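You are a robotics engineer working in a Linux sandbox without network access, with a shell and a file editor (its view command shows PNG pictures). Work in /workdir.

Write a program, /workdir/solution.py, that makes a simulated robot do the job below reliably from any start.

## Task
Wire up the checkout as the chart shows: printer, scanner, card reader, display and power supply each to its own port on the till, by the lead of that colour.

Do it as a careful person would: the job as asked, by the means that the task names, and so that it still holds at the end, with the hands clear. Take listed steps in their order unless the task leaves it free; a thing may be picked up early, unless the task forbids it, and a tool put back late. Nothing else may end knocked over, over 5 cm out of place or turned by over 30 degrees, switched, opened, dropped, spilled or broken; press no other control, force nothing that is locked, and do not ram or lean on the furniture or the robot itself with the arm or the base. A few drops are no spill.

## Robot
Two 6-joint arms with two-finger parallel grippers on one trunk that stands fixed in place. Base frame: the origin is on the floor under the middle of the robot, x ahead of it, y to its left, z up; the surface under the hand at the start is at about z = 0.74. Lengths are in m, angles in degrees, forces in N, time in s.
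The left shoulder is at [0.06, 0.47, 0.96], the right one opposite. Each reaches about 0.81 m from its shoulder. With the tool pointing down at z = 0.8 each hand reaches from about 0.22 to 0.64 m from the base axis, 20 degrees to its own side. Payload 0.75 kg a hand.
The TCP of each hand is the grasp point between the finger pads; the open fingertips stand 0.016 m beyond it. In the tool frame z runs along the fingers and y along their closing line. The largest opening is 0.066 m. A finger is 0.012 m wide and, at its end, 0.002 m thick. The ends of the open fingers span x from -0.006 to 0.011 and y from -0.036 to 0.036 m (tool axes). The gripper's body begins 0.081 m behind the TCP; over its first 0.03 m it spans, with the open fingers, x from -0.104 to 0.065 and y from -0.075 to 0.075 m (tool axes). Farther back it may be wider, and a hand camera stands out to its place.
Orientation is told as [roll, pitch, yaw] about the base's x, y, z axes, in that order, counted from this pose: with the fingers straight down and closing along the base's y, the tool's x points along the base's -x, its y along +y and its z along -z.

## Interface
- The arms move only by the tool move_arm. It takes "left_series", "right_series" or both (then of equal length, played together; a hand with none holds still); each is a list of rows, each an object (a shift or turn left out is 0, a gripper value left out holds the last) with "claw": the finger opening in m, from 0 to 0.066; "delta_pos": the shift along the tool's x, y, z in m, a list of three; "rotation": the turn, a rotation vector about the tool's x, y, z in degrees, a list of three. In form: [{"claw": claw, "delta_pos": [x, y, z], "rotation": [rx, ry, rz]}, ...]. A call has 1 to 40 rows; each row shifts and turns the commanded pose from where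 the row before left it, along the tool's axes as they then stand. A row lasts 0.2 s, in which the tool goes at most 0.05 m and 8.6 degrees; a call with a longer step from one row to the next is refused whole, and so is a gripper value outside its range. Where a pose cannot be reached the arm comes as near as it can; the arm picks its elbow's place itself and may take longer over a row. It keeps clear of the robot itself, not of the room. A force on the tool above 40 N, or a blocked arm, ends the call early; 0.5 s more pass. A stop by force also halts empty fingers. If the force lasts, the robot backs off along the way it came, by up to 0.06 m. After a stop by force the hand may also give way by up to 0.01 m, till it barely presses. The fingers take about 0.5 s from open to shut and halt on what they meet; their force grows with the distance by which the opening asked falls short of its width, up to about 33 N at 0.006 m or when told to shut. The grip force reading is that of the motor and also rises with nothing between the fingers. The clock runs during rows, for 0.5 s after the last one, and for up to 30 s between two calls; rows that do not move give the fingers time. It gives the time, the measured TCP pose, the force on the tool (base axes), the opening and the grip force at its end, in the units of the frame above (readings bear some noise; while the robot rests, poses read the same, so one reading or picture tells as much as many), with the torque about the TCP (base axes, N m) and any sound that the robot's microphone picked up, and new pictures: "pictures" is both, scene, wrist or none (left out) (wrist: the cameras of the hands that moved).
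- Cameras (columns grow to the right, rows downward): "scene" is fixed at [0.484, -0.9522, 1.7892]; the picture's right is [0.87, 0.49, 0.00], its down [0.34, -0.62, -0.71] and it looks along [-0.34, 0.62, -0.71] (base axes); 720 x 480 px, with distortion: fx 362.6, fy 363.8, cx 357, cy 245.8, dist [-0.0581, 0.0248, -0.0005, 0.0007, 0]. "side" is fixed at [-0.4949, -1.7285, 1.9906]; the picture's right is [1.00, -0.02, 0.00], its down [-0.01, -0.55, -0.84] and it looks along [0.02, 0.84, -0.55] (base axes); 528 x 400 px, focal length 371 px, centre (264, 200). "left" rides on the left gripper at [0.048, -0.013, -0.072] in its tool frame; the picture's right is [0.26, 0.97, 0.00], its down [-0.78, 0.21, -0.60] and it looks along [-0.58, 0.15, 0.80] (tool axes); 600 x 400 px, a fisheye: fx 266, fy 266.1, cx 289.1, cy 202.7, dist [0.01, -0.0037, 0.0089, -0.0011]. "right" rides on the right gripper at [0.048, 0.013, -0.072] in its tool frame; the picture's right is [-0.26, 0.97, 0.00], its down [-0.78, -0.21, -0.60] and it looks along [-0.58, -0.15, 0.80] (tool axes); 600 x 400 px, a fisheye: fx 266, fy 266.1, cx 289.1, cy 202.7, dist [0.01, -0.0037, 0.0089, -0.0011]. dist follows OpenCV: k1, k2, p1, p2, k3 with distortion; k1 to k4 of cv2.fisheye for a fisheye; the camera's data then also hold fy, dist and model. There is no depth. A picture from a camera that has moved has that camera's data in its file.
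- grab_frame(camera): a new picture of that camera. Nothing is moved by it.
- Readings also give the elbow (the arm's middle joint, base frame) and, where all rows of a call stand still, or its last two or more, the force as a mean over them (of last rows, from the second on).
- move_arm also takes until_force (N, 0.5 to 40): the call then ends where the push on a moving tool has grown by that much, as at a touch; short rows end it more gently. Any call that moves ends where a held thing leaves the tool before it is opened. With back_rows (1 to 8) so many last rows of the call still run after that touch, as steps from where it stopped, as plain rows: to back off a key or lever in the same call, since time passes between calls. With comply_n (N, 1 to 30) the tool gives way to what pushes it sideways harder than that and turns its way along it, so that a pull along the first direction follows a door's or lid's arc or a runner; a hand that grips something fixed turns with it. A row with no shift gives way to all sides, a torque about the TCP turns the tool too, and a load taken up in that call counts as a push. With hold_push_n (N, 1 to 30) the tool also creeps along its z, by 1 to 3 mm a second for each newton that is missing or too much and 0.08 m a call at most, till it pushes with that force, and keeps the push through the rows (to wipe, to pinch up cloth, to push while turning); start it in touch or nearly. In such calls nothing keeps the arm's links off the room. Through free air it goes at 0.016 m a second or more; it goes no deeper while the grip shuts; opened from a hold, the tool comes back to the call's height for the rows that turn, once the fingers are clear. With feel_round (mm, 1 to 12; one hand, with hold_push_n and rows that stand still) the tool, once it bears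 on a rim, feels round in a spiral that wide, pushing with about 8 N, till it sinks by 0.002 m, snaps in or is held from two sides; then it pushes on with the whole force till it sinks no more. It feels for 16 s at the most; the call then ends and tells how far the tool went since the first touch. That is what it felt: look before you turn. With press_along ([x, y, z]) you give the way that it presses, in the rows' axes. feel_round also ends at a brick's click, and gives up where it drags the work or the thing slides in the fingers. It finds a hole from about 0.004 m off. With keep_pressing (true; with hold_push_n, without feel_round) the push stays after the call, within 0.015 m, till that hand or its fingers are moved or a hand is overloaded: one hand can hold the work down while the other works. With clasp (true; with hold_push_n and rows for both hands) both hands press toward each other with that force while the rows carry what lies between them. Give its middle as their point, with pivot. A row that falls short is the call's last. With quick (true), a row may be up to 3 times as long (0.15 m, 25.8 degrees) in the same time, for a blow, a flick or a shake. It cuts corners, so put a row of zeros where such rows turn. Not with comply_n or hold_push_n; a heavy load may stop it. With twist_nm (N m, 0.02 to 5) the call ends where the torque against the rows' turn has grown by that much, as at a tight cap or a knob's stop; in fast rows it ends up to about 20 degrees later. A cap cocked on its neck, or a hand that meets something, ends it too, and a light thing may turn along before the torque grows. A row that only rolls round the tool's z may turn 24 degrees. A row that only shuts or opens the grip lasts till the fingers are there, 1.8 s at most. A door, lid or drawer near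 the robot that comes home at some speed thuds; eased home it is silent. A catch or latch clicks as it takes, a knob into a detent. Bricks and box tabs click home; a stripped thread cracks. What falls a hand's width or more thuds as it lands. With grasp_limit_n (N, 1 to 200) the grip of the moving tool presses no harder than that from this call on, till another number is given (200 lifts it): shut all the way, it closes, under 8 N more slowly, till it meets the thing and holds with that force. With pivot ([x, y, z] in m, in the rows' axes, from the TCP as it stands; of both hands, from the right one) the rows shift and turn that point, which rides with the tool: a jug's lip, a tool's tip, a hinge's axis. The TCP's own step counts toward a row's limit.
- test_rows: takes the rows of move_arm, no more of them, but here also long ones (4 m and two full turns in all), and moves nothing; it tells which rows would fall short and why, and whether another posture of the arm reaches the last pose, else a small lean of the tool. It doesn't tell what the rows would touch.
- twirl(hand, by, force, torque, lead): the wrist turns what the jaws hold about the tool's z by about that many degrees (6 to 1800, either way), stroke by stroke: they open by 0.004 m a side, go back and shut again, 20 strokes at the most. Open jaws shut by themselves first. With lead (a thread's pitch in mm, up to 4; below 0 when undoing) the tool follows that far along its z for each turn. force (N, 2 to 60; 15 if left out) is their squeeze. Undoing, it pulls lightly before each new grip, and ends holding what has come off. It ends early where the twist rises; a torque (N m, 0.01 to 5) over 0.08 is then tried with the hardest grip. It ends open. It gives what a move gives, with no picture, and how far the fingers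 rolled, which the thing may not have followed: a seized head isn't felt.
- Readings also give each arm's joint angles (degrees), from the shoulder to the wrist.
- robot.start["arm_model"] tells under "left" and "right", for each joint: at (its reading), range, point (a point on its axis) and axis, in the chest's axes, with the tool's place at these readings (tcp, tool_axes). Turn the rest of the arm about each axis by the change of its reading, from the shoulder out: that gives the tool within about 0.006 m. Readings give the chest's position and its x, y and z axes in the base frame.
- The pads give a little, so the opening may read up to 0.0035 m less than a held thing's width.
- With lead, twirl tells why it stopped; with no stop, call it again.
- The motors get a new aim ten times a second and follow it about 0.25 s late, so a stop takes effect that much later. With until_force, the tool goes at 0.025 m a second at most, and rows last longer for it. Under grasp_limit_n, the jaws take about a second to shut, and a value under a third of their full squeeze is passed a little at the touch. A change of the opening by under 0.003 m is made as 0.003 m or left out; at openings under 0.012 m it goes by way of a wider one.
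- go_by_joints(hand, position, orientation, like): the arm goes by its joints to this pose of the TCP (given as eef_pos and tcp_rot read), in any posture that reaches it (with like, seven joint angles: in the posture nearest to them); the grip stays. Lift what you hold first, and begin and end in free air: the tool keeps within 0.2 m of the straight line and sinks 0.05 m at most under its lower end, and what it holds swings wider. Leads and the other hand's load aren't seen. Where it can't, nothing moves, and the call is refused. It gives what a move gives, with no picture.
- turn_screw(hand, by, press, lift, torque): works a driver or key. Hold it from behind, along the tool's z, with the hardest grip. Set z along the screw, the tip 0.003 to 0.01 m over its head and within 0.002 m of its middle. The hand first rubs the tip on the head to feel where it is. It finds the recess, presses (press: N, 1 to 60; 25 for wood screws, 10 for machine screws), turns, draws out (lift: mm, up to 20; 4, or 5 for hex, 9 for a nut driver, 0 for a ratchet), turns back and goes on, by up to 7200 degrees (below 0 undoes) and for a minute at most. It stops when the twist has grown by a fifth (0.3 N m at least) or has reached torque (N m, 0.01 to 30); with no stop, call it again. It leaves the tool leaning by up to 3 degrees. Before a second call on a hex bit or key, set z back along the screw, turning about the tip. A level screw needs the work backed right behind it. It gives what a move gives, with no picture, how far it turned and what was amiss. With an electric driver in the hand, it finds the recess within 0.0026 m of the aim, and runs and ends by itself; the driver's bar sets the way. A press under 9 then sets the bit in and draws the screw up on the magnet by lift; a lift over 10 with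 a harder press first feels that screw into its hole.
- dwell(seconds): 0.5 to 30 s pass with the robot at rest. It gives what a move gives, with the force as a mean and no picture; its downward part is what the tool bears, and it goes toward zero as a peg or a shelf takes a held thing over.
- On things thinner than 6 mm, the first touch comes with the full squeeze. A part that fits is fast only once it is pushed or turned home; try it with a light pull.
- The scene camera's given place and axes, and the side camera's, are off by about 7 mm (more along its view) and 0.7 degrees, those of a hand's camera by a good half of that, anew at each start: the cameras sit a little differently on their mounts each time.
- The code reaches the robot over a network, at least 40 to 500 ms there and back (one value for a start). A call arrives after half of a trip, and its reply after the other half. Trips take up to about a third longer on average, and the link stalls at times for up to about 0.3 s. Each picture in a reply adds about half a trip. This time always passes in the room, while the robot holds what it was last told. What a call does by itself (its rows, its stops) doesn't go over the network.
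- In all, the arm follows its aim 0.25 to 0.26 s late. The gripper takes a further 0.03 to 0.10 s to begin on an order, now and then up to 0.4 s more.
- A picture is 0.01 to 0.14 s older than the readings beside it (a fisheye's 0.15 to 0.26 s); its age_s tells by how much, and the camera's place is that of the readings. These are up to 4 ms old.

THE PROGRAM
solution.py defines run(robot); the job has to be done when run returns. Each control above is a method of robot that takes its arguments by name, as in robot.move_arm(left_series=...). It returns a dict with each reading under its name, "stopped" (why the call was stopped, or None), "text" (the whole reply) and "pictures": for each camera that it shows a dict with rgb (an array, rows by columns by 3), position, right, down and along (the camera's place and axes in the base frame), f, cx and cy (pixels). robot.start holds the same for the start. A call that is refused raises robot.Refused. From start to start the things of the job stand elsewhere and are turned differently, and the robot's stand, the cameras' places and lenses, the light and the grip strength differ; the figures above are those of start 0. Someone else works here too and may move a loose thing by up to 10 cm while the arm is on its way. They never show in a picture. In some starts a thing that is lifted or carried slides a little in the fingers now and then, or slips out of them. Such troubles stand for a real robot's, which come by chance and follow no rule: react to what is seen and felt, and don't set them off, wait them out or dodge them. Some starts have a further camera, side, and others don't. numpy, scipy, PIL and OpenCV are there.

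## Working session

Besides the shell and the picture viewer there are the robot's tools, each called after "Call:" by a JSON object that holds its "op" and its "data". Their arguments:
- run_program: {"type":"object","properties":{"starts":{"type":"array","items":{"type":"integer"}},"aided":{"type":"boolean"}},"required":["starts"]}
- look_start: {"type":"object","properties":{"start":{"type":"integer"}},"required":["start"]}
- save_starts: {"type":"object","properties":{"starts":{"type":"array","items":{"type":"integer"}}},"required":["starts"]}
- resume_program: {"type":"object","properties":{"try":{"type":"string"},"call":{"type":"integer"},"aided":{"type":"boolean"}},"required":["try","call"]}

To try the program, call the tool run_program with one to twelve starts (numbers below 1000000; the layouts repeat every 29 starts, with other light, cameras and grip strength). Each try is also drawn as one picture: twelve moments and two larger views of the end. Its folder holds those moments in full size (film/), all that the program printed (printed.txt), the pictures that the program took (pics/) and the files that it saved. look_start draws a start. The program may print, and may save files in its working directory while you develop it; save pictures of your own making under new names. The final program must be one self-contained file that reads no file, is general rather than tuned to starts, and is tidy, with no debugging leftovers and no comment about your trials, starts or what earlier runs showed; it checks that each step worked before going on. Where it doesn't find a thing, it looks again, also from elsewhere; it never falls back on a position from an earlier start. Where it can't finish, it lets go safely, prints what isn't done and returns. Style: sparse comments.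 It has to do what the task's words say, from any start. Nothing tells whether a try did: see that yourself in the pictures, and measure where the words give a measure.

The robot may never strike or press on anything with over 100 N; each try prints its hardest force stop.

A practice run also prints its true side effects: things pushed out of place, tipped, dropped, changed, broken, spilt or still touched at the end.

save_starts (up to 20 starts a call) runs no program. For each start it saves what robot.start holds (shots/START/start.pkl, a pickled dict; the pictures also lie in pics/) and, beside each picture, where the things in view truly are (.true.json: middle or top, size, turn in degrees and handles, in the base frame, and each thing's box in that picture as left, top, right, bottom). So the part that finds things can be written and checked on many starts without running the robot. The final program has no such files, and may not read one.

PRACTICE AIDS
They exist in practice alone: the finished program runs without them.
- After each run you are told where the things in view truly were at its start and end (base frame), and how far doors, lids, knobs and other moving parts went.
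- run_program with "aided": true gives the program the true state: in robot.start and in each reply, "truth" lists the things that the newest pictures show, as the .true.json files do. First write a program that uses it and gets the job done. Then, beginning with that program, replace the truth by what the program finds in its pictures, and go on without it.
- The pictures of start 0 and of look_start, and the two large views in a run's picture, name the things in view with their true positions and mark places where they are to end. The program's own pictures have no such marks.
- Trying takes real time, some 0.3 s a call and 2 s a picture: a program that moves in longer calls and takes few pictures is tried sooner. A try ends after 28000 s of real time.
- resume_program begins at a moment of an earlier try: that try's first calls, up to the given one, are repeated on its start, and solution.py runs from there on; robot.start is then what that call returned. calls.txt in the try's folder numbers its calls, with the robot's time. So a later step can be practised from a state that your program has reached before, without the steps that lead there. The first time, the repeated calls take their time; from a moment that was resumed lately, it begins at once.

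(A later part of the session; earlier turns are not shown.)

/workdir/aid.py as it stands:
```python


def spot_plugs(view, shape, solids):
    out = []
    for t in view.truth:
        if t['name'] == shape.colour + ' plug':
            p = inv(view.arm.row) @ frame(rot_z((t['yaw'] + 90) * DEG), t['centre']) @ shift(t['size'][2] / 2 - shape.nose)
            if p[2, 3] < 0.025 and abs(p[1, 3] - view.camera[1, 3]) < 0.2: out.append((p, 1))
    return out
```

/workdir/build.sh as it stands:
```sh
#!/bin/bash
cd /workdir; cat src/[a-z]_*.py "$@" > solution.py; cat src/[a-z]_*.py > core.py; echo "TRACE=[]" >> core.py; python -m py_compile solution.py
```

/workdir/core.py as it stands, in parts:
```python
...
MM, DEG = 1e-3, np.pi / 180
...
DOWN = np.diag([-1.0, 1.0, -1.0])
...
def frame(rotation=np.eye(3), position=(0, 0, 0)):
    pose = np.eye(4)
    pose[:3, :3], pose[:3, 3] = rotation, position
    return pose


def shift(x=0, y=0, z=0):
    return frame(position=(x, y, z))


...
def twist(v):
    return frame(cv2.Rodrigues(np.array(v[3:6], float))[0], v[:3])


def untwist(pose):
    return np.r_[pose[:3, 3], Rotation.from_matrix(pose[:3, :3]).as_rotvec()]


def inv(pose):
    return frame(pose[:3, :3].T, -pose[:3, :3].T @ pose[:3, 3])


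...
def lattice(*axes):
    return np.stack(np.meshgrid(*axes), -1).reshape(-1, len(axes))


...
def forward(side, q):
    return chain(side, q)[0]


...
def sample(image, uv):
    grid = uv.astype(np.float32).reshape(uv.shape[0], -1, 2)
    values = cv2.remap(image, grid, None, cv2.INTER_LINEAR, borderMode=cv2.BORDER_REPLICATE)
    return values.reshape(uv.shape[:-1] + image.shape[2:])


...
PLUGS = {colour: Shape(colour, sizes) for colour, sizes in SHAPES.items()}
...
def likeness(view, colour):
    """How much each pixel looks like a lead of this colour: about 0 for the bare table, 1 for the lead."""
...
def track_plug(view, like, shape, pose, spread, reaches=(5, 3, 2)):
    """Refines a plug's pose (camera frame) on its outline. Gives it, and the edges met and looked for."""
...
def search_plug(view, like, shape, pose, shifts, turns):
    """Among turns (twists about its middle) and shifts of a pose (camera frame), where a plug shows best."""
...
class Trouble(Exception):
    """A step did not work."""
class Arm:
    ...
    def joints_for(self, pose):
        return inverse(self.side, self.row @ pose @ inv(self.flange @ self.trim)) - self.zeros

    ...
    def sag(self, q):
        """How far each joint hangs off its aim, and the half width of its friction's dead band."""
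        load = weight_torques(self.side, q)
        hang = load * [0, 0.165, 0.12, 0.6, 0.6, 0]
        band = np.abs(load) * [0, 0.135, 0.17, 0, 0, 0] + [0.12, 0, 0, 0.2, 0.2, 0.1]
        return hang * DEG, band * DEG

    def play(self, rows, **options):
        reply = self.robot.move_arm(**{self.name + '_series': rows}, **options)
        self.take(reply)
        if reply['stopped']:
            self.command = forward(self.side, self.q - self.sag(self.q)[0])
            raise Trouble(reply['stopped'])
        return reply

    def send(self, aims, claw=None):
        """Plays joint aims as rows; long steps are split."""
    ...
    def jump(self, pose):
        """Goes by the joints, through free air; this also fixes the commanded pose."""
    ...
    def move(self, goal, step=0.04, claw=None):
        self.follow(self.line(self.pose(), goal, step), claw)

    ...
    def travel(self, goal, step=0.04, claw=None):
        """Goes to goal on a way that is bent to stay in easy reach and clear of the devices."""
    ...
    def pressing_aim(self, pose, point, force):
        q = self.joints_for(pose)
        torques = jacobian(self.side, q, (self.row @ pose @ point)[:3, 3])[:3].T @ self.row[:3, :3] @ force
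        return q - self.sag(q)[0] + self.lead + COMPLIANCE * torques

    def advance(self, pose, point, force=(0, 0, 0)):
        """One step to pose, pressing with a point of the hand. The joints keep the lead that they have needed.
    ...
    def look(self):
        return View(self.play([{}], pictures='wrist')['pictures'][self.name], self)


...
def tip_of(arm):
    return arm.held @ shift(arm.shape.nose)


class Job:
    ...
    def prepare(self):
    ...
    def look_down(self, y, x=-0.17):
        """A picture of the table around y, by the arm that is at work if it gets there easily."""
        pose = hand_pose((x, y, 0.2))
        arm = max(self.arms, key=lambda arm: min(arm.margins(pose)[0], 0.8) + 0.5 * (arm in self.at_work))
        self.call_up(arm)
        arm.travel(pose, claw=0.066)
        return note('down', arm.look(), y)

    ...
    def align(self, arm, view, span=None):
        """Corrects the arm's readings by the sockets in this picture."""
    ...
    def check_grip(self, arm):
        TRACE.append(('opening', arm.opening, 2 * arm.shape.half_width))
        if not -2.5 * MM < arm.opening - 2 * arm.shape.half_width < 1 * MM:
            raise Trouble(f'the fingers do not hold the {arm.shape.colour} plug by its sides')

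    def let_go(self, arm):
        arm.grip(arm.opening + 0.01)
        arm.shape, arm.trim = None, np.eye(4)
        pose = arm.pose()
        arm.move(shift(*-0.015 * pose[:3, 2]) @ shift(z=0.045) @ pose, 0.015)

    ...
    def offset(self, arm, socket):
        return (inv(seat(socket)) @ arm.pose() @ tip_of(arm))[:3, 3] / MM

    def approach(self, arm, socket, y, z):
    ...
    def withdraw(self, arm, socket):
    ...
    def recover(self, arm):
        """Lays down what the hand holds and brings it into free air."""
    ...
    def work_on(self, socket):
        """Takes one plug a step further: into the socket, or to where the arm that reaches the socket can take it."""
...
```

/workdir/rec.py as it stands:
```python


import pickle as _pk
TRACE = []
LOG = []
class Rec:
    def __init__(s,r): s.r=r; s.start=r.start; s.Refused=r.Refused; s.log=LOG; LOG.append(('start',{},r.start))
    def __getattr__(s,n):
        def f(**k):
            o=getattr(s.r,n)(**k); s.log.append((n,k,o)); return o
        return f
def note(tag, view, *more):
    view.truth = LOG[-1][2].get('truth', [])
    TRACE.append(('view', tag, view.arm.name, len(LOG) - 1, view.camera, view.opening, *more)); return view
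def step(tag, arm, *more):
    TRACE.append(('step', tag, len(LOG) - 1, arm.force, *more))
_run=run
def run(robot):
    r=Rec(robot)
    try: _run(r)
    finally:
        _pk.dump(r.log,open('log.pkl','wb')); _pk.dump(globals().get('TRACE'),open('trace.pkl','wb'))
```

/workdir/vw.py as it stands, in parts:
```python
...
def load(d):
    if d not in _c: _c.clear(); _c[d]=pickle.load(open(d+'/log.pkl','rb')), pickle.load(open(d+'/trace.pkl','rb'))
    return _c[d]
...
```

View /workdir/v/a.png

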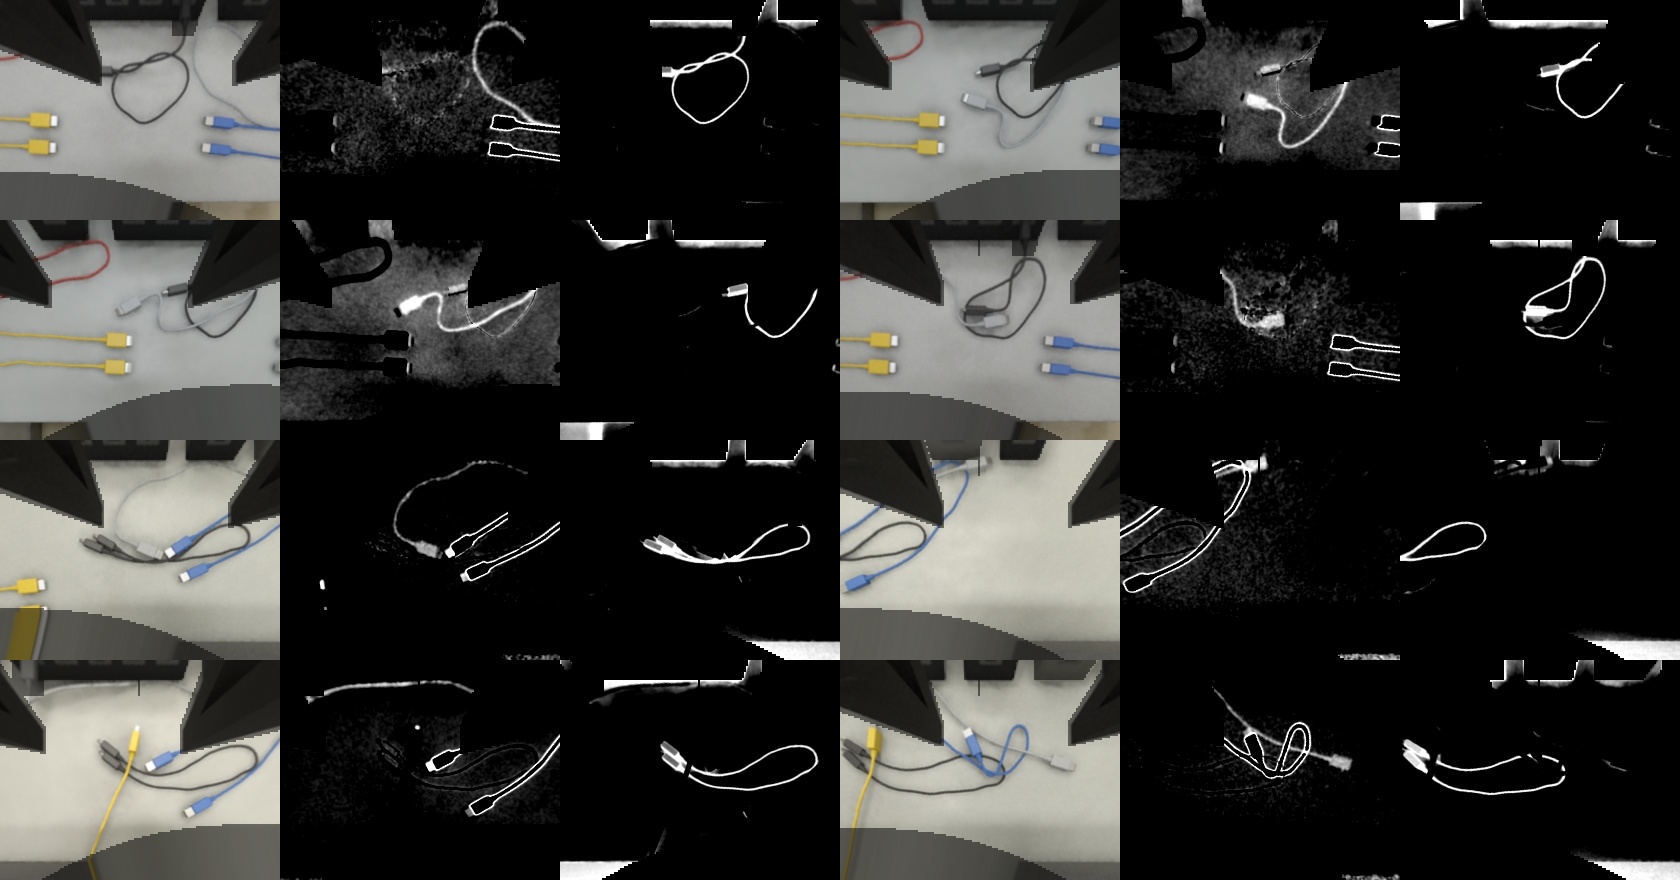

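```bash
cd /workdir && for d in runs/*; do echo $d $(stat -c '%y' $d/solution.py $d/calls.txt $d/film.png 2>/dev/null| cut -c12-19 | tr '\n' ' ') $(tail -1 $d/calls.txt | cut -c1-40); done; python - <<'E'
import pickle
for d in ('runs/012_start29','runs/012_start41'):
    L=pickle.load(open(d+'/log.pkl','rb'))
    for i,(n,k,o) in enumerate(L):
        if o.get('stopped'): print(d[-2:],i,len(list(k.values())[0]),o['stopped'][:400])
print(L[181][2]['text'][:1500])
E
```

```text
runs/003_start0 13:04:32 00:00:00 00:00:00 33 49.7 s move_arm
runs/004_start0 13:08:07 00:00:00 00:00:00 93 121.8 s move_arm
runs/005_start29 13:12:04 00:00:00 00:00:00 30 73.7 s move_arm
runs/005_start30 13:12:16 00:00:00 00:00:00 30 68.4 s move_arm
runs/005_start31 13:12:03 00:00:00 00:00:00 30 67.3 s move_arm
runs/005_start32 13:12:18 00:00:00 00:00:00 30 76.2 s move_arm
runs/005_start33 13:12:03 00:00:00 00:00:00 30 70.6 s move_arm
runs/005_start34 13:12:17 00:00:00 00:00:00 30 76.7 s move_arm
runs/005_start35 13:12:35 00:00:00 00:00:00 30 71.5 s move_arm
runs/005_start36 13:12:35 00:00:00 00:00:00 30 72.6 s move_arm
runs/005_start37 13:12:17 00:00:00 00:00:00 30 74.9 s move_arm
runs/005_start38 13:12:33 00:00:00 00:00:00 30 71.8 s move_arm
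runs/005_start39 13:12:34 00:00:00 00:00:00 30 71.4 s move_arm
runs/005_start40 13:12:04 00:00:00 00:00:00 30 71.0 s move_arm
runs/006_start29 13:27:10 00:00:00 00:00:00 178 259.5 s go_by_joints
runs/006_start30 13:27:09 00:00:00 00:00:00 178 235.8 s go_by_joints
runs/006_start31 13:27:10 00:00:00 00:00:00 178 235.7 s go_by_joints
runs/007_start29 13:32:13 00:00:00 00:00:00 290 318.5 s go_by_joints
runs/008_start29 13:39:34 00:00:00 00:00:00 124 218.9 s move_arm
runs/008_start30 13:39:33 00:00:00 00:00:00 124 202.8 s move_arm
runs/008_start41 13:39:34 00:00:00 00:00:00 148 289.2 s move_arm
runs/008_start42 13:39:35 00:00:00 00:00:00 146 237.5 s move_arm
runs/009_start29 13:53:49 00:00:00 00:00:00 268 379.5 s move_arm
runs/009_start30 13:53:47 00:00:00 00:00:00 300 368.1 s move_arm
runs/009_start41 13:53:49 00:00:00 00:00:00 298 461.7 s move_arm
runs/010_start29 14:09:51 00:00:00 00:00:00 344 318.2 s go_by_joints
runs/011_start29 14:18:04 00:00:00 00:00:00 339 462.4 s move_arm
runs/011_start41 14:18:05 00:00:00 00:00:00 366 548.2 s move_arm
runs/012_start29 14:49:01 00:00:00 00:00:00 793 1141.0 s move_arm
runs/012_start41 14:49:01 00:00:00 00:00:00 585 1000.3 s move_arm
29 258 19 stopped in row 7 (right hand): the force on the tool passed its limit at 52 N (the readings are from after the stop); the commanded pose is now the measured one
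29 729 6 stopped in row 6 (left hand): the held thing left the tool; the commanded pose is now the measured one
41 182 2 stopped in row 2 (left hand): the arm was blocked; the commanded pose is now the measured one
41 381 1 stopped in row 1 (right hand): the force on the tool passed its limit at 40 N (the readings are from after the stop); the commanded pose is now the measured one
41 517 20 stopped in row 9 (right hand): the force on the tool passed its limit at 43 N (the readings are from after the stop); the commanded pose is now the measured one
41 584 2 stopped in row 2 (right hand): the arm was blocked; the commanded pose is now the measured one
41 585 8 stopped in row 3 (right hand): the force on the tool passed its limit at 43 N (the readings are from after the stop); the commanded pose is now the measured one
time_s: 321.4
left_eef_pos: [0.4195, 0.0784, 0.7975]
left_tcp_rot: [-2.1, -22.8, 4.7]
left_wrist_force: [-20.3, -2.2, 2.2]
left_moment: [-0.08, 0.22, -0.22]
left_opening: 0.0158
left_finger_force: 32.8
left_joint angles: [54.2, 39.4, 0.0, 85.7, -26.6, 44.1, 75.9]
left_elbow: [0.1979, 0.278, 1.154]
right_eef_pos: [0.2967, -0.405, 0.9798]
right_tcp_rot: [-1.2, 1.0, 5.2]
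right_wrist_force: [0.2, 0.3, -0.2]
right_moment: [-0.01, -0.03, 0.02]
right_opening: 0.0659
right_finger_force: 0.1
right_joint angles: [16.1, -18.4, 0.0, 124.6, -1.0, 75.1, 11.2]
right_elbow: [0.023, -0.4809, 1.2629]
left joints allow a turn about the tool's z of: [250.0, -100.0]
chest position: [-0.0005, 0.0001, 0.96]
chest axes: [[1.0, 0.0, 0.0005], [0.0, 1.0, 0.0001], [-0.0005, -0.0001, 1.0]]
head pan, tilt: [1.7, 52.1]
```

```bash
cd /workdir && python tr.py aep runs/012_start41 | grep -E "^#(145|190|462|542)" | fold -w 250; python - <<'E'
from core import *
import pickle
np.set_printoptions(precision=1,suppress=True,linewidth=200)
L=pickle.load(open('runs/012_start41/log.pkl','rb'))
def cmds(L,name):
    C=None
    for i,(n,k,o) in enumerate(L):
        R=frame(Rotation.from_euler('xyz',o[name+'_tcp_rot'],degrees=True).as_matrix()@DOWN,o[name+'_eef_pos'])
        if n=='start': C=R
        if n=='go_by_joints' and k['hand']==name: C=frame(Rotation.from_euler('xyz',k['orientation'],degrees=True).as_matrix()@DOWN,k['position'])
        for r in k.get(name+'_series',[]): C=C@twist(np.r_[r.get('delta_pos',[0,0,0]),np.array(r.get('rotation',[0,0,0]))*DEG])
        yield i,C,R,o
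        if o.get('stopped') and name+'_series' in k: C=R
for name,rng in (('left',range(174,184)),('left',range(225,236)),('right',range(576,586))):
  for i,C,R,o in cmds(L,name):
    if i in rng: print(i,(C-R)[:3,3]*1000,round(np.linalg.norm((C-R)[:3,3])*1000,1),round(np.linalg.norm(untwist(inv(R)@C)[3:])/DEG,1),o[name+'_wrist_force'],o.get('heard'),(o['stopped'] or '')[:50])
E
```

```text
#145 plan 2 l(-25, 0, 0) 1.00 (-141,-106,-113) c41/54 a-17.8,1.5,-0.9 a-15.2,1.1,-0.7 a-12.2,1.0,-0.6 a-8.6,-0.0,-0.8 a-5.6,-1.6,-0.8 a-3.5,0.2,-1.0 e-2.0,1.5,-0.9 e-2.0,0.8,-0.9 e0.4,-0.8,1.4 e2.4,-0.3,1.7 e2.6,-1.2,0.4 p2.6,-1.1,0.4(2,0,0|7) p2.6,-
1.2,0.3(4,0,0|5) p2.7,-1.2,0.4(6,0,0|9) p2.7,-1.2,0.3(8,1,-0|11) p2.8,-1.1,0.2(10,1,-0|11) p2.9,-1.2,0.3(12,2,-1|15) p2.9,-1.1,0.1(14,3,-1|17) p3.0,-1.1,0.2(16,4,-1|20) p3.0,-1.0,0.2(18,4,-1|21) 
#190 plan 2 l(-25, 0, 0) 1.00 (-87,71,-15) c38/55 a-18.7,0.3,-2.1 a-16.3,0.1,-2.3 a-12.1,1.7,-1.4 a-9.2,-2.0,-0.1 a-4.3,0.4,-0.9 a-3.2,1.0,-0.9 e-1.9,0.9,-0.1 e-1.1,-0.9,0.4 e-1.0,-1.0,0.4 e-1.0,-1.0,0.3 e-1.0,-1.0,0.2 e-0.9,-0.9,0.2 e-0.9,-0.9,0.2 e
-0.9,-1.0,0.1 p-0.8,-0.9,-0.2(2,0,0|6) p-0.7,-0.8,-0.2(4,0,0|6) p-0.7,-0.6,-0.1(6,0,0|8) p1.1,0.7,0.1(8,0,0|7) p1.3,0.7,0.1(9,-0,-0|11) p1.6,0.7,0.1(11,-0,-0|11) p2.1,0.9,0.3(13,-1,-0|12) p2.4,1.0,0.2(15,-1,-0|12) p2.7,1.0,0.2(17,-2,-0|15) p3.5,0.7,0
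.5(19,-3,-1|15) p3.6,0.6,0.4(21,-3,-1|20) p3.8,0.7,0.1(23,-3,-1|21) p6.2,0.9,0.3(25,-4,-1|20) p7.9,0.7,0.2(26,-4,-1|26)! 
#462 plan 4 r(-25, 0, 0) 1.00 (-197,-131,120) c53/54 a-17.8,-1.1,-1.7 a-14.8,-1.1,-2.5 a-12.0,-0.5,-2.0 a-9.6,-0.2,-1.4 a-6.9,0.3,-0.1 a-3.2,0.4,1.0 e-0.3,-0.5,0.1 e1.0,-0.5,-0.5 e1.4,-0.3,-0.3 e2.2,0.4,-0.4 e2.2,0.5,-0.4 e2.3,0.5,-0.6 e2.4,0.5,-0.4 
e2.4,0.6,-0.4 p3.9,0.3,-0.6(2,0,0|7) p4.0,0.4,-0.5(3,0,0|5) p4.1,0.5,-0.3(5,0,0|6) p5.4,0.4,0.0(7,0,0|6) p5.9,0.1,-0.1(8,-0,-0|9) p6.1,0.2,0.0(10,-0,0|9) p6.4,0.3,0.0(12,-0,0|10) p6.8,0.5,-0.0(14,-1,0|13) p7.4,0.6,-0.0(16,-1,0|14) p8.0,0.8,0.2(17,0,0
|16) p10.0,0.7,0.0(19,2,-0|17) p12.0,0.8,-0.1(19,3,-0|16)! 
#542 plan 7 r(-25, -10, 0) 0.73 (-88,-157,24) c40/53 a-19.5,0.3,-1.4 a-16.3,-0.3,-1.1 a-12.3,-0.7,-0.4 a-8.2,0.7,-1.0 a-6.4,-0.4,-1.6 a-2.9,-0.6,-0.1 e-0.5,0.2,0.5 e0.2,-0.1,0.9 e2.0,0.5,-0.6 e2.3,0.7,-0.6 e2.7,0.3,-0.7 p3.3,0.2,-0.8(2,0,0|3) p3.6,0.
2,-0.4(4,0,0|6) p3.7,0.2,-0.4(6,0,0|5) p4.1,-0.0,-0.3(8,-0,0|7) p4.5,0.3,-0.5(10,-0,0|7) p6.0,0.3,-0.1(12,-0,1|9) p5.9,0.3,-0.1(13,-0,1|12) p6.3,0.4,-0.0(15,-1,1|15) p7.4,0.3,-0.1(17,-1,1|16) p7.9,0.4,-0.2(18,-1,1|19) p8.5,0.4,-0.1(20,-1,1|20) p8.5,0
.8,0.1(22,-1,1|21) p8.8,0.8,0.0(24,-2,1|23) p9.2,0.6,0.2(26,-2,1|24) p9.5,0.8,0.2(28,-3,1|28) 
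174 [14.4  4.4  8.8] 17.4 1.9 [-4.3, -0.6, 2.3] None 
175 [19.5  7.9  9.9] 23.2 2.3 [-8.6, 1.7, 1.5] None 
176 [25.7 13.6 10.3] 30.9 3.0 [-10.5, 1.3, 0.4] None 
177 [31.7 19.2 10.8] 38.6 3.8 [-10.3, -1.1, 2.3] None 
178 [37.7 25.  11.3] 46.6 4.6 [-15.0, 0.0, 1.6] None 
179 [43.7 30.8 11.8] 54.8 5.6 [-16.6, -1.3, 2.8] None 
180 [49.4 36.6 12.4] 62.7 6.3 [-19.8, -0.2, 2.3] None 
181 [54.9 41.9 13. ] 70.3 7.0 [-20.3, -2.2, 2.2] None 
182 [58.6 44.3 14.2] 74.8 7.4 [1.0, -1.5, 0.1] None stopped in row 2 (left hand): the arm was blocked;
183 [ 0.2 -0.8  2.4] 2.5 0.3 [-0.1, -1.7, -0.1] None 
225 [29.1 16.6 12.9] 35.9 3.3 [-10.8, -0.3, 1.0] None 
226 [32.9 19.1 14. ] 40.5 3.6 [-11.2, -2.0, -2.2] None 
227 [36.9 21.3 15.3] 45.3 4.1 [-12.4, 1.1, -0.3] None 
228 [40.5 23.4 16.5] 49.6 4.6 [-14.6, 0.0, -0.2] None 
229 [43.7 26.  17.5] 53.7 4.7 [-14.7, -2.1, -3.8] None 
230 [48.  28.8 18.5] 59.0 5.4 [-19.6, 1.6, -1.4] None 
231 [51.9 31.9 19.8] 64.0 5.8 [-21.0, 2.4, 0.8] None 
232 [53.6 34.4 20.9] 67.0 6.2 [-19.8, 2.3, -2.3] None 
233 [56.1 36.4 21.4] 70.3 6.6 [-24.8, 6.1, 1.0] snap 
234 [ 3.7 -1.5  7.1] 8.1 1.0 [-2.1, 3.2, 2.9] None 
235 [ 2.8 -3.1  8.3] 9.3 1.1 [-2.3, 2.5, 1.6] None 
576 [ 29.7 -15.6  16.4] 37.3 4.4 [-12.3, 2.5, -8.2] None 
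577 [ 32.4 -18.6  17.6] 41.3 4.7 [-14.0, 2.4, -8.1] None 
578 [ 34.7 -20.4  18.3] 44.2 4.9 [-18.2, 0.6, -5.6] None 
579 [ 38.1 -23.5  19.4] 48.8 5.6 [-18.4, 2.0, -7.1] None 
580 [ 41.9 -26.8  20.5] 53.8 6.1 [-20.2, 1.7, -6.0] None 
581 [ 45.1 -30.6  21.4] 58.6 6.8 [-21.9, 1.9, -5.5] None 
582 [ 48.3 -34.4  22.2] 63.3 7.1 [-23.5, 3.7, -5.8] None 
583 [ 51.6 -38.1  23.2] 68.2 7.7 [-27.0, 3.1, -7.3] None 
584 [ 51.5 -41.1  23.7] 70.0 7.7 [-0.3, -1.6, -2.3] snap stopped in row 2 (right hand): the arm was blocked
585 [-80.9   0.7  -3.6] 81.0 1.9 [-5.7, -4.1, 3.1] None stopped in row 3 (right hand): the force on the to
```

```bash
cd /workdir
cat > x4.py <<'E'


import random
LONGEST_LAG = 0.068

def dithered(arm, pose, point, force, amp, way0):
    force = np.array(force, float)
    q = arm.joints_for(pose); band = arm.sag(q)[1]
    up = np.sign(arm.joints_for(shift(z=0.002) @ pose) - q) * [0, 1, 1, 0, 1, 0]
    for _ in range(60):
        aim = arm.pressing_aim(pose, point, force) - band * way0 * [0, 1, 1, 0, 1, 0]
        if np.linalg.norm((forward(arm.side, aim) - arm.reading)[:3, 3]) < LONGEST_LAG - 0.004: break
        force -= np.sign(force[0]) * np.array([0.1, 0.3 * arm.side, 0])
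    d = amp * band * up
    arm.send([aim + d, aim + d, aim - d, aim - d, aim])
    return force

def trial(job, arm, socket, variant, y, z):
    job.approach(arm, socket, y, z)
    way0 = np.clip((arm.joints_for(job.aim(arm, socket, 0)) - arm.joints_for(job.aim(arm, socket, -10))) / (0.2 * DEG), -1, 1)
    del job.sounds[:]
    try:
        if variant in 'ABC':
            for x in (-1, 1, 3):
                arm.advance(job.aim(arm, socket, x, y, z), tip_of(arm)); step('e', arm, job.offset(arm, socket))
            for force in (2, 3, 4, 6, 8, 11, 14, 17, 20, 23, 26, 29, 32):
                depth, *off = job.offset(arm, socket)
                if np.hypot(*off) > 5 or (force > 8 and depth < 1.8) or np.linalg.norm(arm.force) > 33: break
                pose = job.aim(arm, socket, depth + 0.5, y, z)
                used = arm.advance(pose, tip_of(arm), (force, 0, 0)) if variant == 'A' else dithered(arm, pose, tip_of(arm), (force, 0, 0), {'B': 0.9, 'C': 1.5}[variant], way0)
                step('p', arm, job.offset(arm, socket), used, 0, list(job.sounds))
                if 'snap' in job.sounds: break
        else:
            along = (arm.held[:3, 0]).tolist()
            opts = dict(hold_push_n=27, press_along=along)
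            if variant == 'D':
                for n in (6, 14, 21, 28):
                    opts['hold_push_n'] = n
                    r = arm.play([{}] * 12, comply_n=2, **opts)
                    step('p', arm, job.offset(arm, socket), (n, 0, 0), 0, list(job.sounds)); TRACE.append(('text', r['text']))
                    if 'snap' in job.sounds or job.offset(arm, socket)[0] < 1.8 and n > 6: break
            else:
                r = arm.play([{}] * 5, feel_round=3, **opts)
                step('p', arm, job.offset(arm, socket), (27, 0, 0), 0, list(job.sounds)); TRACE.append(('text', r['text']))
            arm.play([{}]); step('r', arm, job.offset(arm, socket))
            arm.command = arm.reading
    except Trouble as t:
        TRACE.append(('trouble', socket, str(t))); step('r', arm, job.offset(arm, socket))
    return 'snap' in job.sounds

def insert(self, arm, socket):
    arm.travel(self.aim(arm, socket, -70, 0, 25), 0.025)
    for n in range(5):
        variant = self.variants.pop()
        y, z = self.rng.choice([(0, 0), (0, 0), (0, 1.3), (0, -1.3), (1.5, 0), (-1.5, 0)]) if n < 4 else (0, 0)
        arm.move(self.aim(arm, socket, -90, 0, 0), 0.02)
        if n: arm.jump(self.aim(arm, socket, -90, 0, 0))
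        self.check_grip(arm)
        self.look_in_hand(arm, True)
        arm.move(self.aim(arm, socket, -28), 0.015)
        self.align(arm, note('row', arm.look()), (6, 6, 6))
        TRACE.append(('trial', socket, arm.name, variant, y, z))
        ok = trial(self, arm, socket, variant, y, z)
        if variant in 'ABC': arm.advance(self.aim(arm, socket, self.offset(arm, socket)[0]), tip_of(arm))
        note('end', arm.look(), arm.shape.colour, arm.held)
        TRACE.append(('result', ok))
        if ok and n >= 3:
            self.seated.add(socket)
            return self.let_go(arm)
        try: self.withdraw(arm, socket)
        except Trouble as t:
            TRACE.append(('trouble', socket, str(t)))
            self.seated.add(socket)
            arm.advance(self.aim(arm, socket, self.offset(arm, socket)[0]), tip_of(arm))
            return self.let_go(arm)
    raise Trouble('not in')

def look_in_hand(self, arm, search):
    view = arm.look()
    like, pose = likeness(view, arm.shape.colour), inv(arm.mount) @ arm.held
    if search:
        _, pose = search_plug(view, like, arm.shape, pose, lattice(np.arange(-5, 5.1), [0], np.arange(-4, 4.1)) * MM,
                              [(0, 0, 0, 0, a * DEG, 0) for a in range(-12, 13, 3)]) if arm.shape.colour != 'black' else (0, pose)
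    pose, met, sought = track_plug(view, like, arm.shape, pose, np.array([3, 0.5, 2, 1.5, 4, 1.5]))
    good = met > 0.5 * sought and (search or arm.shape.colour != 'black')
    if good: arm.held = arm.mount @ pose
    note('hand', view, arm.shape.colour, arm.mount @ pose, met, sought)
    return view, good

_spot = spot_plugs
def spot_plugs(view, shape, solids):
    out = _spot(view, shape, solids)
    return sorted(out, key=lambda p: -p[0][0, 3])[:1] if FIRST else out
FIRST = True
Job.insert, Job.look_in_hand = insert, look_in_hand

def run(robot):
    job = Job(robot)
    job.rng = random.Random(int(robot.start['left_eef_pos'][0] * 1e4 + robot.start['right_eef_pos'][1] * 1e5))
    job.variants = sum((job.rng.sample('ABCDE', 5) for _ in range(12)), [])
    job.prepare()
    for x, ys in ((-0.09, (-0.42, -0.14, 0.14, 0.42)), (-0.2, (0.3, 0, -0.3))):
        for y in ys:
            view = job.look_down(y, x)
            for colour, shape in PLUGS.items():
                for plug, _ in spot_plugs(view, shape, []): job.last_seen[colour] = [plug[1, 3]]
    job.look_down = lambda y, x=-0.13: Job.look_down(job, y, x)
    for socket in (3, 9, 5, 7):
        for _ in range(2):
            try: job.work_on(socket)
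            except Trouble as trouble:
                TRACE.append(('trouble', socket, str(trouble)))
                for arm in list(job.at_work):
                    try: job.recover(arm)
                    except Trouble: pass
            if socket in job.seated or [t for t in TRACE if t[0] == 'trial' and t[1] == socket]: break
    for x, ys in ((-0.09, (-0.42, -0.14, 0.14, 0.42)), (-0.2, (0.3, 0, -0.3))):
        for y in ys: job.look_down(y, x)
    print('seated', len(job.seated))
E
./build.sh aid.py x4.py rec.py
```

```text
(no output)
```

Call:
{"op": "run_program", "data": {"starts": [29,30,31,32,33,34,35,41], "aided": true}}

```text
start 29: the program ran to its end; ended at 825 s after 555 calls; force stops 1, the hardest at 40 N; side effects: none; picture: runs/013_start29/film.png
truly, at the start (base frame, m): grey lead middle [0.409, -0.145, 0.742]; grey plug middle [0.411, -0.242, 0.745], turned -151.0 degrees; grey plug middle [0.447, -0.222, 0.745], turned -151.0 degrees; red lead middle [0.45, 0.267, 0.742]; red plug middle [0.388, 0.386, 0.745], turned 25.0 degrees; red plug middle [0.424, 0.402, 0.745], turned 25.0 degrees; blue lead middle [0.303, -0.246, 0.743]; blue plug middle [0.3, -0.107, 0.746], turned -7.0 degrees; blue plug middle [0.34, -0.112, 0.746], turned -7.0 degrees; yellow lead middle [0.331, 0.292, 0.742]; yellow plug middle [0.304, 0.159, 0.745], turned 177.0 degrees; yellow plug middle [0.344, 0.156, 0.745], turned 177.0 degrees; black lead middle [0.407, -0.036, 0.743]; black plug middle [0.384, 0.045, 0.746], turned 28.0 degrees; black plug middle [0.419, 0.063, 0.746], turned 28.0 degrees
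truly, at the end (base frame, m): grey lead middle [0.411, -0.145, 0.742]; grey plug middle [0.411, -0.242, 0.745], turned -151.0 degrees; grey plug middle [0.447, -0.222, 0.745], turned -151.0 degrees; red lead middle [0.414, 0.088, 0.751]; red plug middle [0.294, 0.172, 0.748], turned -143.0 degrees; red plug middle [0.474, 0.087, 0.781], turned -96.0 degrees; blue lead middle [0.318, -0.179, 0.751]; blue plug middle [0.307, -0.03, 0.746], turned -24.0 degrees; blue plug middle [0.481, -0.145, 0.78], turned -90.0 degrees; yellow lead middle [0.328, 0.149, 0.741]; yellow plug middle [0.181, 0.16, 0.669], turned 108.0 degrees; yellow plug middle [0.432, -0.011, 0.746], turned -133.0 degrees; black lead middle [0.381, -0.208, 0.751]; black plug middle [0.408, -0.014, 0.746], turned 36.0 degrees; black plug middle [0.479, -0.345, 0.78], turned -91.0 degrees
seated 3

start 30: the program ran to its end; ended at 595 s after 412 calls; force stops 1, the hardest at 40 N; side effects: yellow lead a on the floor; yellow lead b on the floor; picture: runs/013_start30/film.png
truly, at the start (base frame, m): grey lead middle [0.351, -0.172, 0.744]; grey plug middle [0.314, -0.301, 0.745], turned 178.0 degrees; grey plug middle [0.359, -0.31, 0.745], turned 174.0 degrees; red lead middle [0.336, 0.279, 0.743]; red plug middle [0.388, 0.405, 0.745], turned -26.0 degrees; red plug middle [0.422, 0.385, 0.745], turned -28.0 degrees; blue lead middle [0.392, -0.192, 0.743]; blue plug middle [0.287, -0.098, 0.746], turned 32.0 degrees; blue plug middle [0.324, -0.075, 0.747], turned 41.0 degrees; yellow lead middle [0.354, 0.203, 0.743]; yellow plug middle [0.304, 0.08, 0.745], turned 162.0 degrees; yellow plug middle [0.338, 0.065, 0.745], turned 166.0 degrees; black lead middle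 [0.453, -0.035, 0.742]; black plug middle [0.398, 0.087, 0.746], turned 21.0 degrees; black plug middle [0.435, 0.102, 0.746], turned 21.0 degrees
truly, at the end (base frame, m): grey lead middle [0.348, -0.172, 0.745]; grey plug middle [0.314, -0.301, 0.745], turned 178.0 degrees; grey plug middle [0.357, -0.312, 0.745], turned 179.0 degrees; red lead middle [0.281, 0.089, 0.705]; red plug middle [0.479, 0.084, 0.779], turned -89.0 degrees; blue lead middle [0.38, -0.221, 0.749]; blue plug middle [0.287, -0.099, 0.746], turned 36.0 degrees; blue plug middle [0.481, -0.146, 0.78], turned -88.0 degrees; black lead middle [0.455, -0.034, 0.742]; black plug middle [0.398, 0.087, 0.746], turned 21.0 degrees; black plug middle [0.453, 0.108, 0.746], turned 13.0 degrees
seated 2

start 31: the program ran to its end; ended at 777 s after 571 calls; force stops 1, the hardest at 40 N; side effects: none; picture: runs/013_start31/film.png
truly, at the start (base frame, m): grey lead middle [0.399, -0.179, 0.742]; grey plug middle [0.392, -0.318, 0.745], turned -161.0 degrees; grey plug middle [0.43, -0.305, 0.745], turned -161.0 degrees; red lead middle [0.313, 0.304, 0.742]; red plug middle [0.317, 0.44, 0.745], turned -10.0 degrees; red plug middle [0.357, 0.433, 0.745], turned -10.0 degrees; blue lead middle [0.335, -0.217, 0.743]; blue plug middle [0.299, -0.084, 0.746], turned 7.0 degrees; blue plug middle [0.338, -0.079, 0.746], turned 7.0 degrees; yellow lead middle [0.355, 0.222, 0.742]; yellow plug middle [0.272, 0.113, 0.745], turned 151.0 degrees; yellow plug middle [0.307, 0.094, 0.745], turned 151.0 degrees; black lead middle [0.432, -0.048, 0.744]; black plug middle [0.419, 0.078, 0.746], turned 13.0 degrees; black plug middle [0.458, 0.087, 0.746], turned 13.0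 degrees
truly, at the end (base frame, m): grey lead middle [0.386, -0.18, 0.742]; grey plug middle [0.39, -0.316, 0.745], turned -150.0 degrees; grey plug middle [0.43, -0.305, 0.745], turned -161.0 degrees; red lead middle [0.289, 0.214, 0.744]; red plug middle [0.316, 0.392, 0.745], turned -10.0 degrees; red plug middle [0.447, 0.134, 0.746], turned -108.0 degrees; blue lead middle [0.286, -0.178, 0.744]; blue plug middle [0.307, -0.028, 0.746], turned -12.0 degrees; blue plug middle [0.432, -0.138, 0.748], turned -74.0 degrees; yellow lead middle [0.369, 0.115, 0.748]; yellow plug middle [0.22, 0.092, 0.746], turned 139.0 degrees; yellow plug middle [0.479, -0.006, 0.779], turned -90.0 degrees; black lead middle [0.368, -0.211, 0.751]; black plug middle [0.412, -0.002, 0.746], turned 11.0 degrees; black plug middle [0.479, -0.345, 0.781], turned -90.0 degrees
seated 2

start 32: the program ran to its end; ended at 778 s after 492 calls; force stops 0; side effects: none; picture: runs/013_start32/film.png
truly, at the start (base frame, m): grey lead middle [0.416, -0.115, 0.742]; grey plug middle [0.395, -0.221, 0.745], turned 164.0 degrees; grey plug middle [0.433, -0.232, 0.745], turned 164.0 degrees; red lead middle [0.419, 0.286, 0.742]; red plug middle [0.408, 0.422, 0.745], turned -4.0 degrees; red plug middle [0.448, 0.419, 0.745], turned -4.0 degrees; blue lead middle [0.357, -0.218, 0.743]; blue plug middle [0.323, -0.086, 0.746], turned 12.0 degrees; blue plug middle [0.362, -0.078, 0.747], turned 11.0 degrees; yellow lead middle [0.327, 0.349, 0.742]; yellow plug middle [0.291, 0.217, 0.745], turned 173.0 degrees; yellow plug middle [0.331, 0.213, 0.745], turned 173.0 degrees; black lead middle [0.429, -0.031, 0.744]; black plug middle [0.413, 0.093, 0.746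], turned 14.0 degrees; black plug middle [0.452, 0.103, 0.746], turned 14.0 degrees
truly, at the end (base frame, m): grey lead middle [0.409, -0.116, 0.742]; grey plug middle [0.348, -0.228, 0.745], turned 144.0 degrees; grey plug middle [0.433, -0.232, 0.745], turned 164.0 degrees; red lead middle [0.329, 0.109, 0.748]; red plug middle [0.385, 0.23, 0.746], turned -53.0 degrees; red plug middle [0.479, 0.134, 0.779], turned -88.0 degrees; blue lead middle [0.319, -0.107, 0.752]; blue plug middle [0.378, 0.007, 0.746], turned -58.0 degrees; blue plug middle [0.481, -0.095, 0.78], turned -90.0 degrees; yellow lead middle [0.33, 0.184, 0.745]; yellow plug middle [0.188, 0.198, 0.701], turned 106.0 degrees; yellow plug middle [0.385, 0.041, 0.747], turned -110.0 degrees; black lead middle [0.397, -0.13, 0.749]; black plug middle [0.417, 0.092, 0.746], turned 27.0 degrees; black plug middle [0.479, -0.295, 0.781], turned -90.0 degrees
seated 3

start 33: the program ran to its end; ended at 583 s after 405 calls; force stops 1, the hardest at 40 N; side effects: none; picture: runs/013_start33/film.png
truly, at the start (base frame, m): grey lead middle [0.327, -0.19, 0.742]; grey plug middle [0.377, -0.317, 0.745], turned -150.0 degrees; grey plug middle [0.411, -0.297, 0.745], turned -150.0 degrees; red lead middle [0.368, 0.299, 0.742]; red plug middle [0.296, 0.417, 0.745], turned 15.0 degrees; red plug middle [0.335, 0.427, 0.745], turned 15.0 degrees; blue lead middle [0.371, -0.139, 0.743]; blue plug middle [0.293, -0.024, 0.746], turned 26.0 degrees; blue plug middle [0.329, -0.007, 0.746], turned 26.0 degrees; yellow lead middle [0.291, 0.331, 0.742]; yellow plug middle [0.303, 0.202, 0.745], turned -179.0 degrees; yellow plug middle [0.343, 0.203, 0.745], turned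 -179.0 degrees; black lead middle [0.435, 0.001, 0.743]; black plug middle [0.389, 0.129, 0.746], turned 11.0 degrees; black plug middle [0.428, 0.137, 0.746], turned 11.0 degrees
truly, at the end (base frame, m): grey lead middle [0.326, -0.191, 0.742]; grey plug middle [0.377, -0.317, 0.745], turned -150.0 degrees; grey plug middle [0.411, -0.297, 0.745], turned -147.0 degrees; red lead middle [0.41, 0.133, 0.752]; red plug middle [0.256, 0.107, 0.745], turned -56.0 degrees; red plug middle [0.479, 0.085, 0.78], turned -91.0 degrees; blue lead middle [0.368, -0.18, 0.744]; blue plug middle [0.307, -0.052, 0.746], turned 22.0 degrees; blue plug middle [0.427, -0.109, 0.747], turned -81.0 degrees; yellow lead middle [0.309, 0.054, 0.753]; yellow plug middle [0.345, 0.019, 0.745], turned -90.0 degrees; yellow plug middle [0.479, -0.005, 0.78], turned -90.0 degrees; black lead middle [0.44, 0.004, 0.742]; black plug middle [0.413, 0.137, 0.746], turned 11.0 degrees; black plug middle [0.425, 0.138, 0.746], turned 10.0 degrees
seated 3

start 34: the program ran to its end; ended at 692 s after 430 calls; force stops 2, the hardest at 48 N; side effects: none; picture: runs/013_start34/film.png
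truly, at the start (base frame, m): grey lead middle [0.417, -0.197, 0.742]; grey plug middle [0.366, -0.324, 0.745], turned 167.0 degrees; grey plug middle [0.405, -0.333, 0.745], turned 167.0 degrees; red lead middle [0.416, 0.159, 0.742]; red plug middle [0.409, 0.284, 0.745], turned -36.0 degrees; red plug middle [0.441, 0.26, 0.745], turned -36.0 degrees; blue lead middle [0.279, -0.195, 0.743]; blue plug middle [0.254, -0.059, 0.746], turned 2.0 degrees; blue plug middle [0.294, -0.057, 0.746], turned 2.0 degrees; yellow lead middle [0.353, 0.275, 0.742]; yellow plug middle [0.324, 0.142, 0.745], turned 176.0 degrees; yellow plug middle [0.364, 0.139, 0.745], turned 176.0 degrees; black lead middle [0.429, -0.074, 0.744]; black plug middle [0.382, 0.05, 0.746], turned 21.0 degrees; black plug middle [0.419, 0.064, 0.746], turned 21.0 degrees
truly, at the end (base frame, m): grey lead middle [0.41, -0.193, 0.742]; grey plug middle [0.338, -0.313, 0.745], turned 166.0 degrees; grey plug middle [0.407, -0.333, 0.745], turned 169.0 degrees; red lead middle [0.418, 0.067, 0.76]; red plug middle [0.365, 0.153, 0.745], turned -65.0 degrees; red plug middle [0.479, 0.034, 0.78], turned -87.0 degrees; blue lead middle [0.304, -0.219, 0.749]; blue plug middle [0.253, -0.06, 0.746], turned -9.0 degrees; blue plug middle [0.48, -0.196, 0.779], turned -87.0 degrees; yellow lead middle [0.389, 0.094, 0.755]; yellow plug middle [0.235, 0.123, 0.745], turned 125.0 degrees; yellow plug middle [0.479, -0.055, 0.781], turned -91.0 degrees; black lead middle [0.362, -0.22, 0.748]; black plug middle [0.4, -0.004, 0.746], turned 14.0 degrees; black plug middle [0.409, -0.401, 0.747], turned -91.0 degrees
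seated 3

start 35: the program ran to its end; ended at 716 s after 474 calls; force stops 0; side effects: none; picture: runs/013_start35/film.png
truly, at the start (base frame, m): grey lead middle [0.377, -0.278, 0.742]; grey plug middle [0.366, -0.414, 0.745], turned -176.0 degrees; grey plug middle [0.406, -0.412, 0.745], turned -176.0 degrees; red lead middle [0.402, 0.161, 0.742]; red plug middle [0.375, 0.277, 0.745], turned 25.0 degrees; red plug middle [0.411, 0.294, 0.745], turned 25.0 degrees; blue lead middle [0.281, -0.126, 0.743]; blue plug middle [0.309, 0.01, 0.746], turned -20.0 degrees; blue plug middle [0.346, -0.004, 0.746], turned -20.0 degrees; yellow lead middle [0.33, 0.276, 0.742]; yellow plug middle [0.288, 0.146, 0.745], turned 171.0 degrees; yellow plug middle [0.327, 0.139, 0.745], turned 171.0 degrees; black lead middle [0.445, -0.08, 0.742]; black plug middle [0.43, 0.055, 0.746], turned -2.0 degrees; black plug middle [0.47, 0.054, 0.746], turned -2.0 degrees; wiring chart middle [0.761, 0.011, 0.873], turned -88.0 degrees
truly, at the end (base frame, m): grey lead middle [0.377, -0.278, 0.742]; grey plug middle [0.366, -0.414, 0.745], turned -176.0 degrees; grey plug middle [0.406, -0.412, 0.745], turned -176.0 degrees; red lead middle [0.344, 0.09, 0.743]; red plug middle [0.416, 0.172, 0.746], turned -38.0 degrees; red plug middle [0.407, 0.032, 0.745], turned -133.0 degrees; blue lead middle [0.306, -0.166, 0.751]; blue plug middle [0.308, 0.009, 0.746], turned -19.0 degrees; blue plug middle [0.481, -0.196, 0.78], turned -88.0 degrees; yellow lead middle [0.409, 0.121, 0.744]; yellow plug middle [0.278, 0.156, 0.745], turned 117.0 degrees; yellow plug middle [0.385, -0.046, 0.746], turned -145.0 degrees; black lead middle [0.447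, -0.078, 0.743]; black plug middle [0.435, 0.053, 0.746], turned -7.0 degrees; black plug middle [0.479, 0.059, 0.746], turned -6.0 degrees
seated 1

start 41: the program ran to its end; ended at 849 s after 515 calls; force stops 1, the hardest at 40 N; side effects: none; picture: runs/013_start41/film.png
truly, at the start (base frame, m): grey lead middle [0.405, -0.297, 0.745]; grey plug middle [0.364, -0.42, 0.745], turned 177.0 degrees; grey plug middle [0.42, -0.442, 0.746], turned 177.0 degrees; red lead middle [0.394, 0.249, 0.742]; red plug middle [0.332, 0.37, 0.745], turned 19.0 degrees; red plug middle [0.369, 0.383, 0.745], turned 19.0 degrees; blue lead middle [0.365, -0.28, 0.744]; blue plug middle [0.277, -0.172, 0.746], turned 28.0 degrees; blue plug middle [0.312, -0.152, 0.746], turned 30.0 degrees; yellow lead middle [0.22, 0.209, 0.742]; yellow plug middle [0.215, 0.072, 0.745], turned -174.0 degrees; yellow plug middle [0.255, 0.077, 0.745], turned -174.0 degrees; black lead middle [0.347, -0.103, 0.742]; black plug middle [0.328, 0.035, 0.746], turned -15.0 degrees; black plug middle [0.367, 0.025, 0.746], turned -15.0 degrees; wiring chart middle [0.7, 0.03, 0.873], turned -91.0 degrees
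truly, at the end (base frame, m): grey lead middle [0.388, -0.299, 0.745]; grey plug middle [0.361, -0.431, 0.745], turned 172.0 degrees; grey plug middle [0.411, -0.434, 0.746], turned -169.0 degrees; red lead middle [0.383, 0.098, 0.77]; red plug middle [0.34, 0.278, 0.745], turned -171.0 degrees; red plug middle [0.429, 0.035, 0.781], turned -92.0 degrees; blue lead middle [0.353, -0.281, 0.748]; blue plug middle [0.275, -0.169, 0.746], turned 16.0 degrees; blue plug middle [0.431, -0.195, 0.78], turned -90.0 degrees; yellow lead middle [0.199, -0.052, 0.672]; yellow plug middle [0.37, -0.086, 0.75], turned -62.0 degrees; black lead middle [0.313, -0.258, 0.745]; black plug middle [0.295, -0.047, 0.746], turned -166.0 degrees; black plug middle [0.295, -0.399, 0.748], turned 80.0 degrees
seated 3
```

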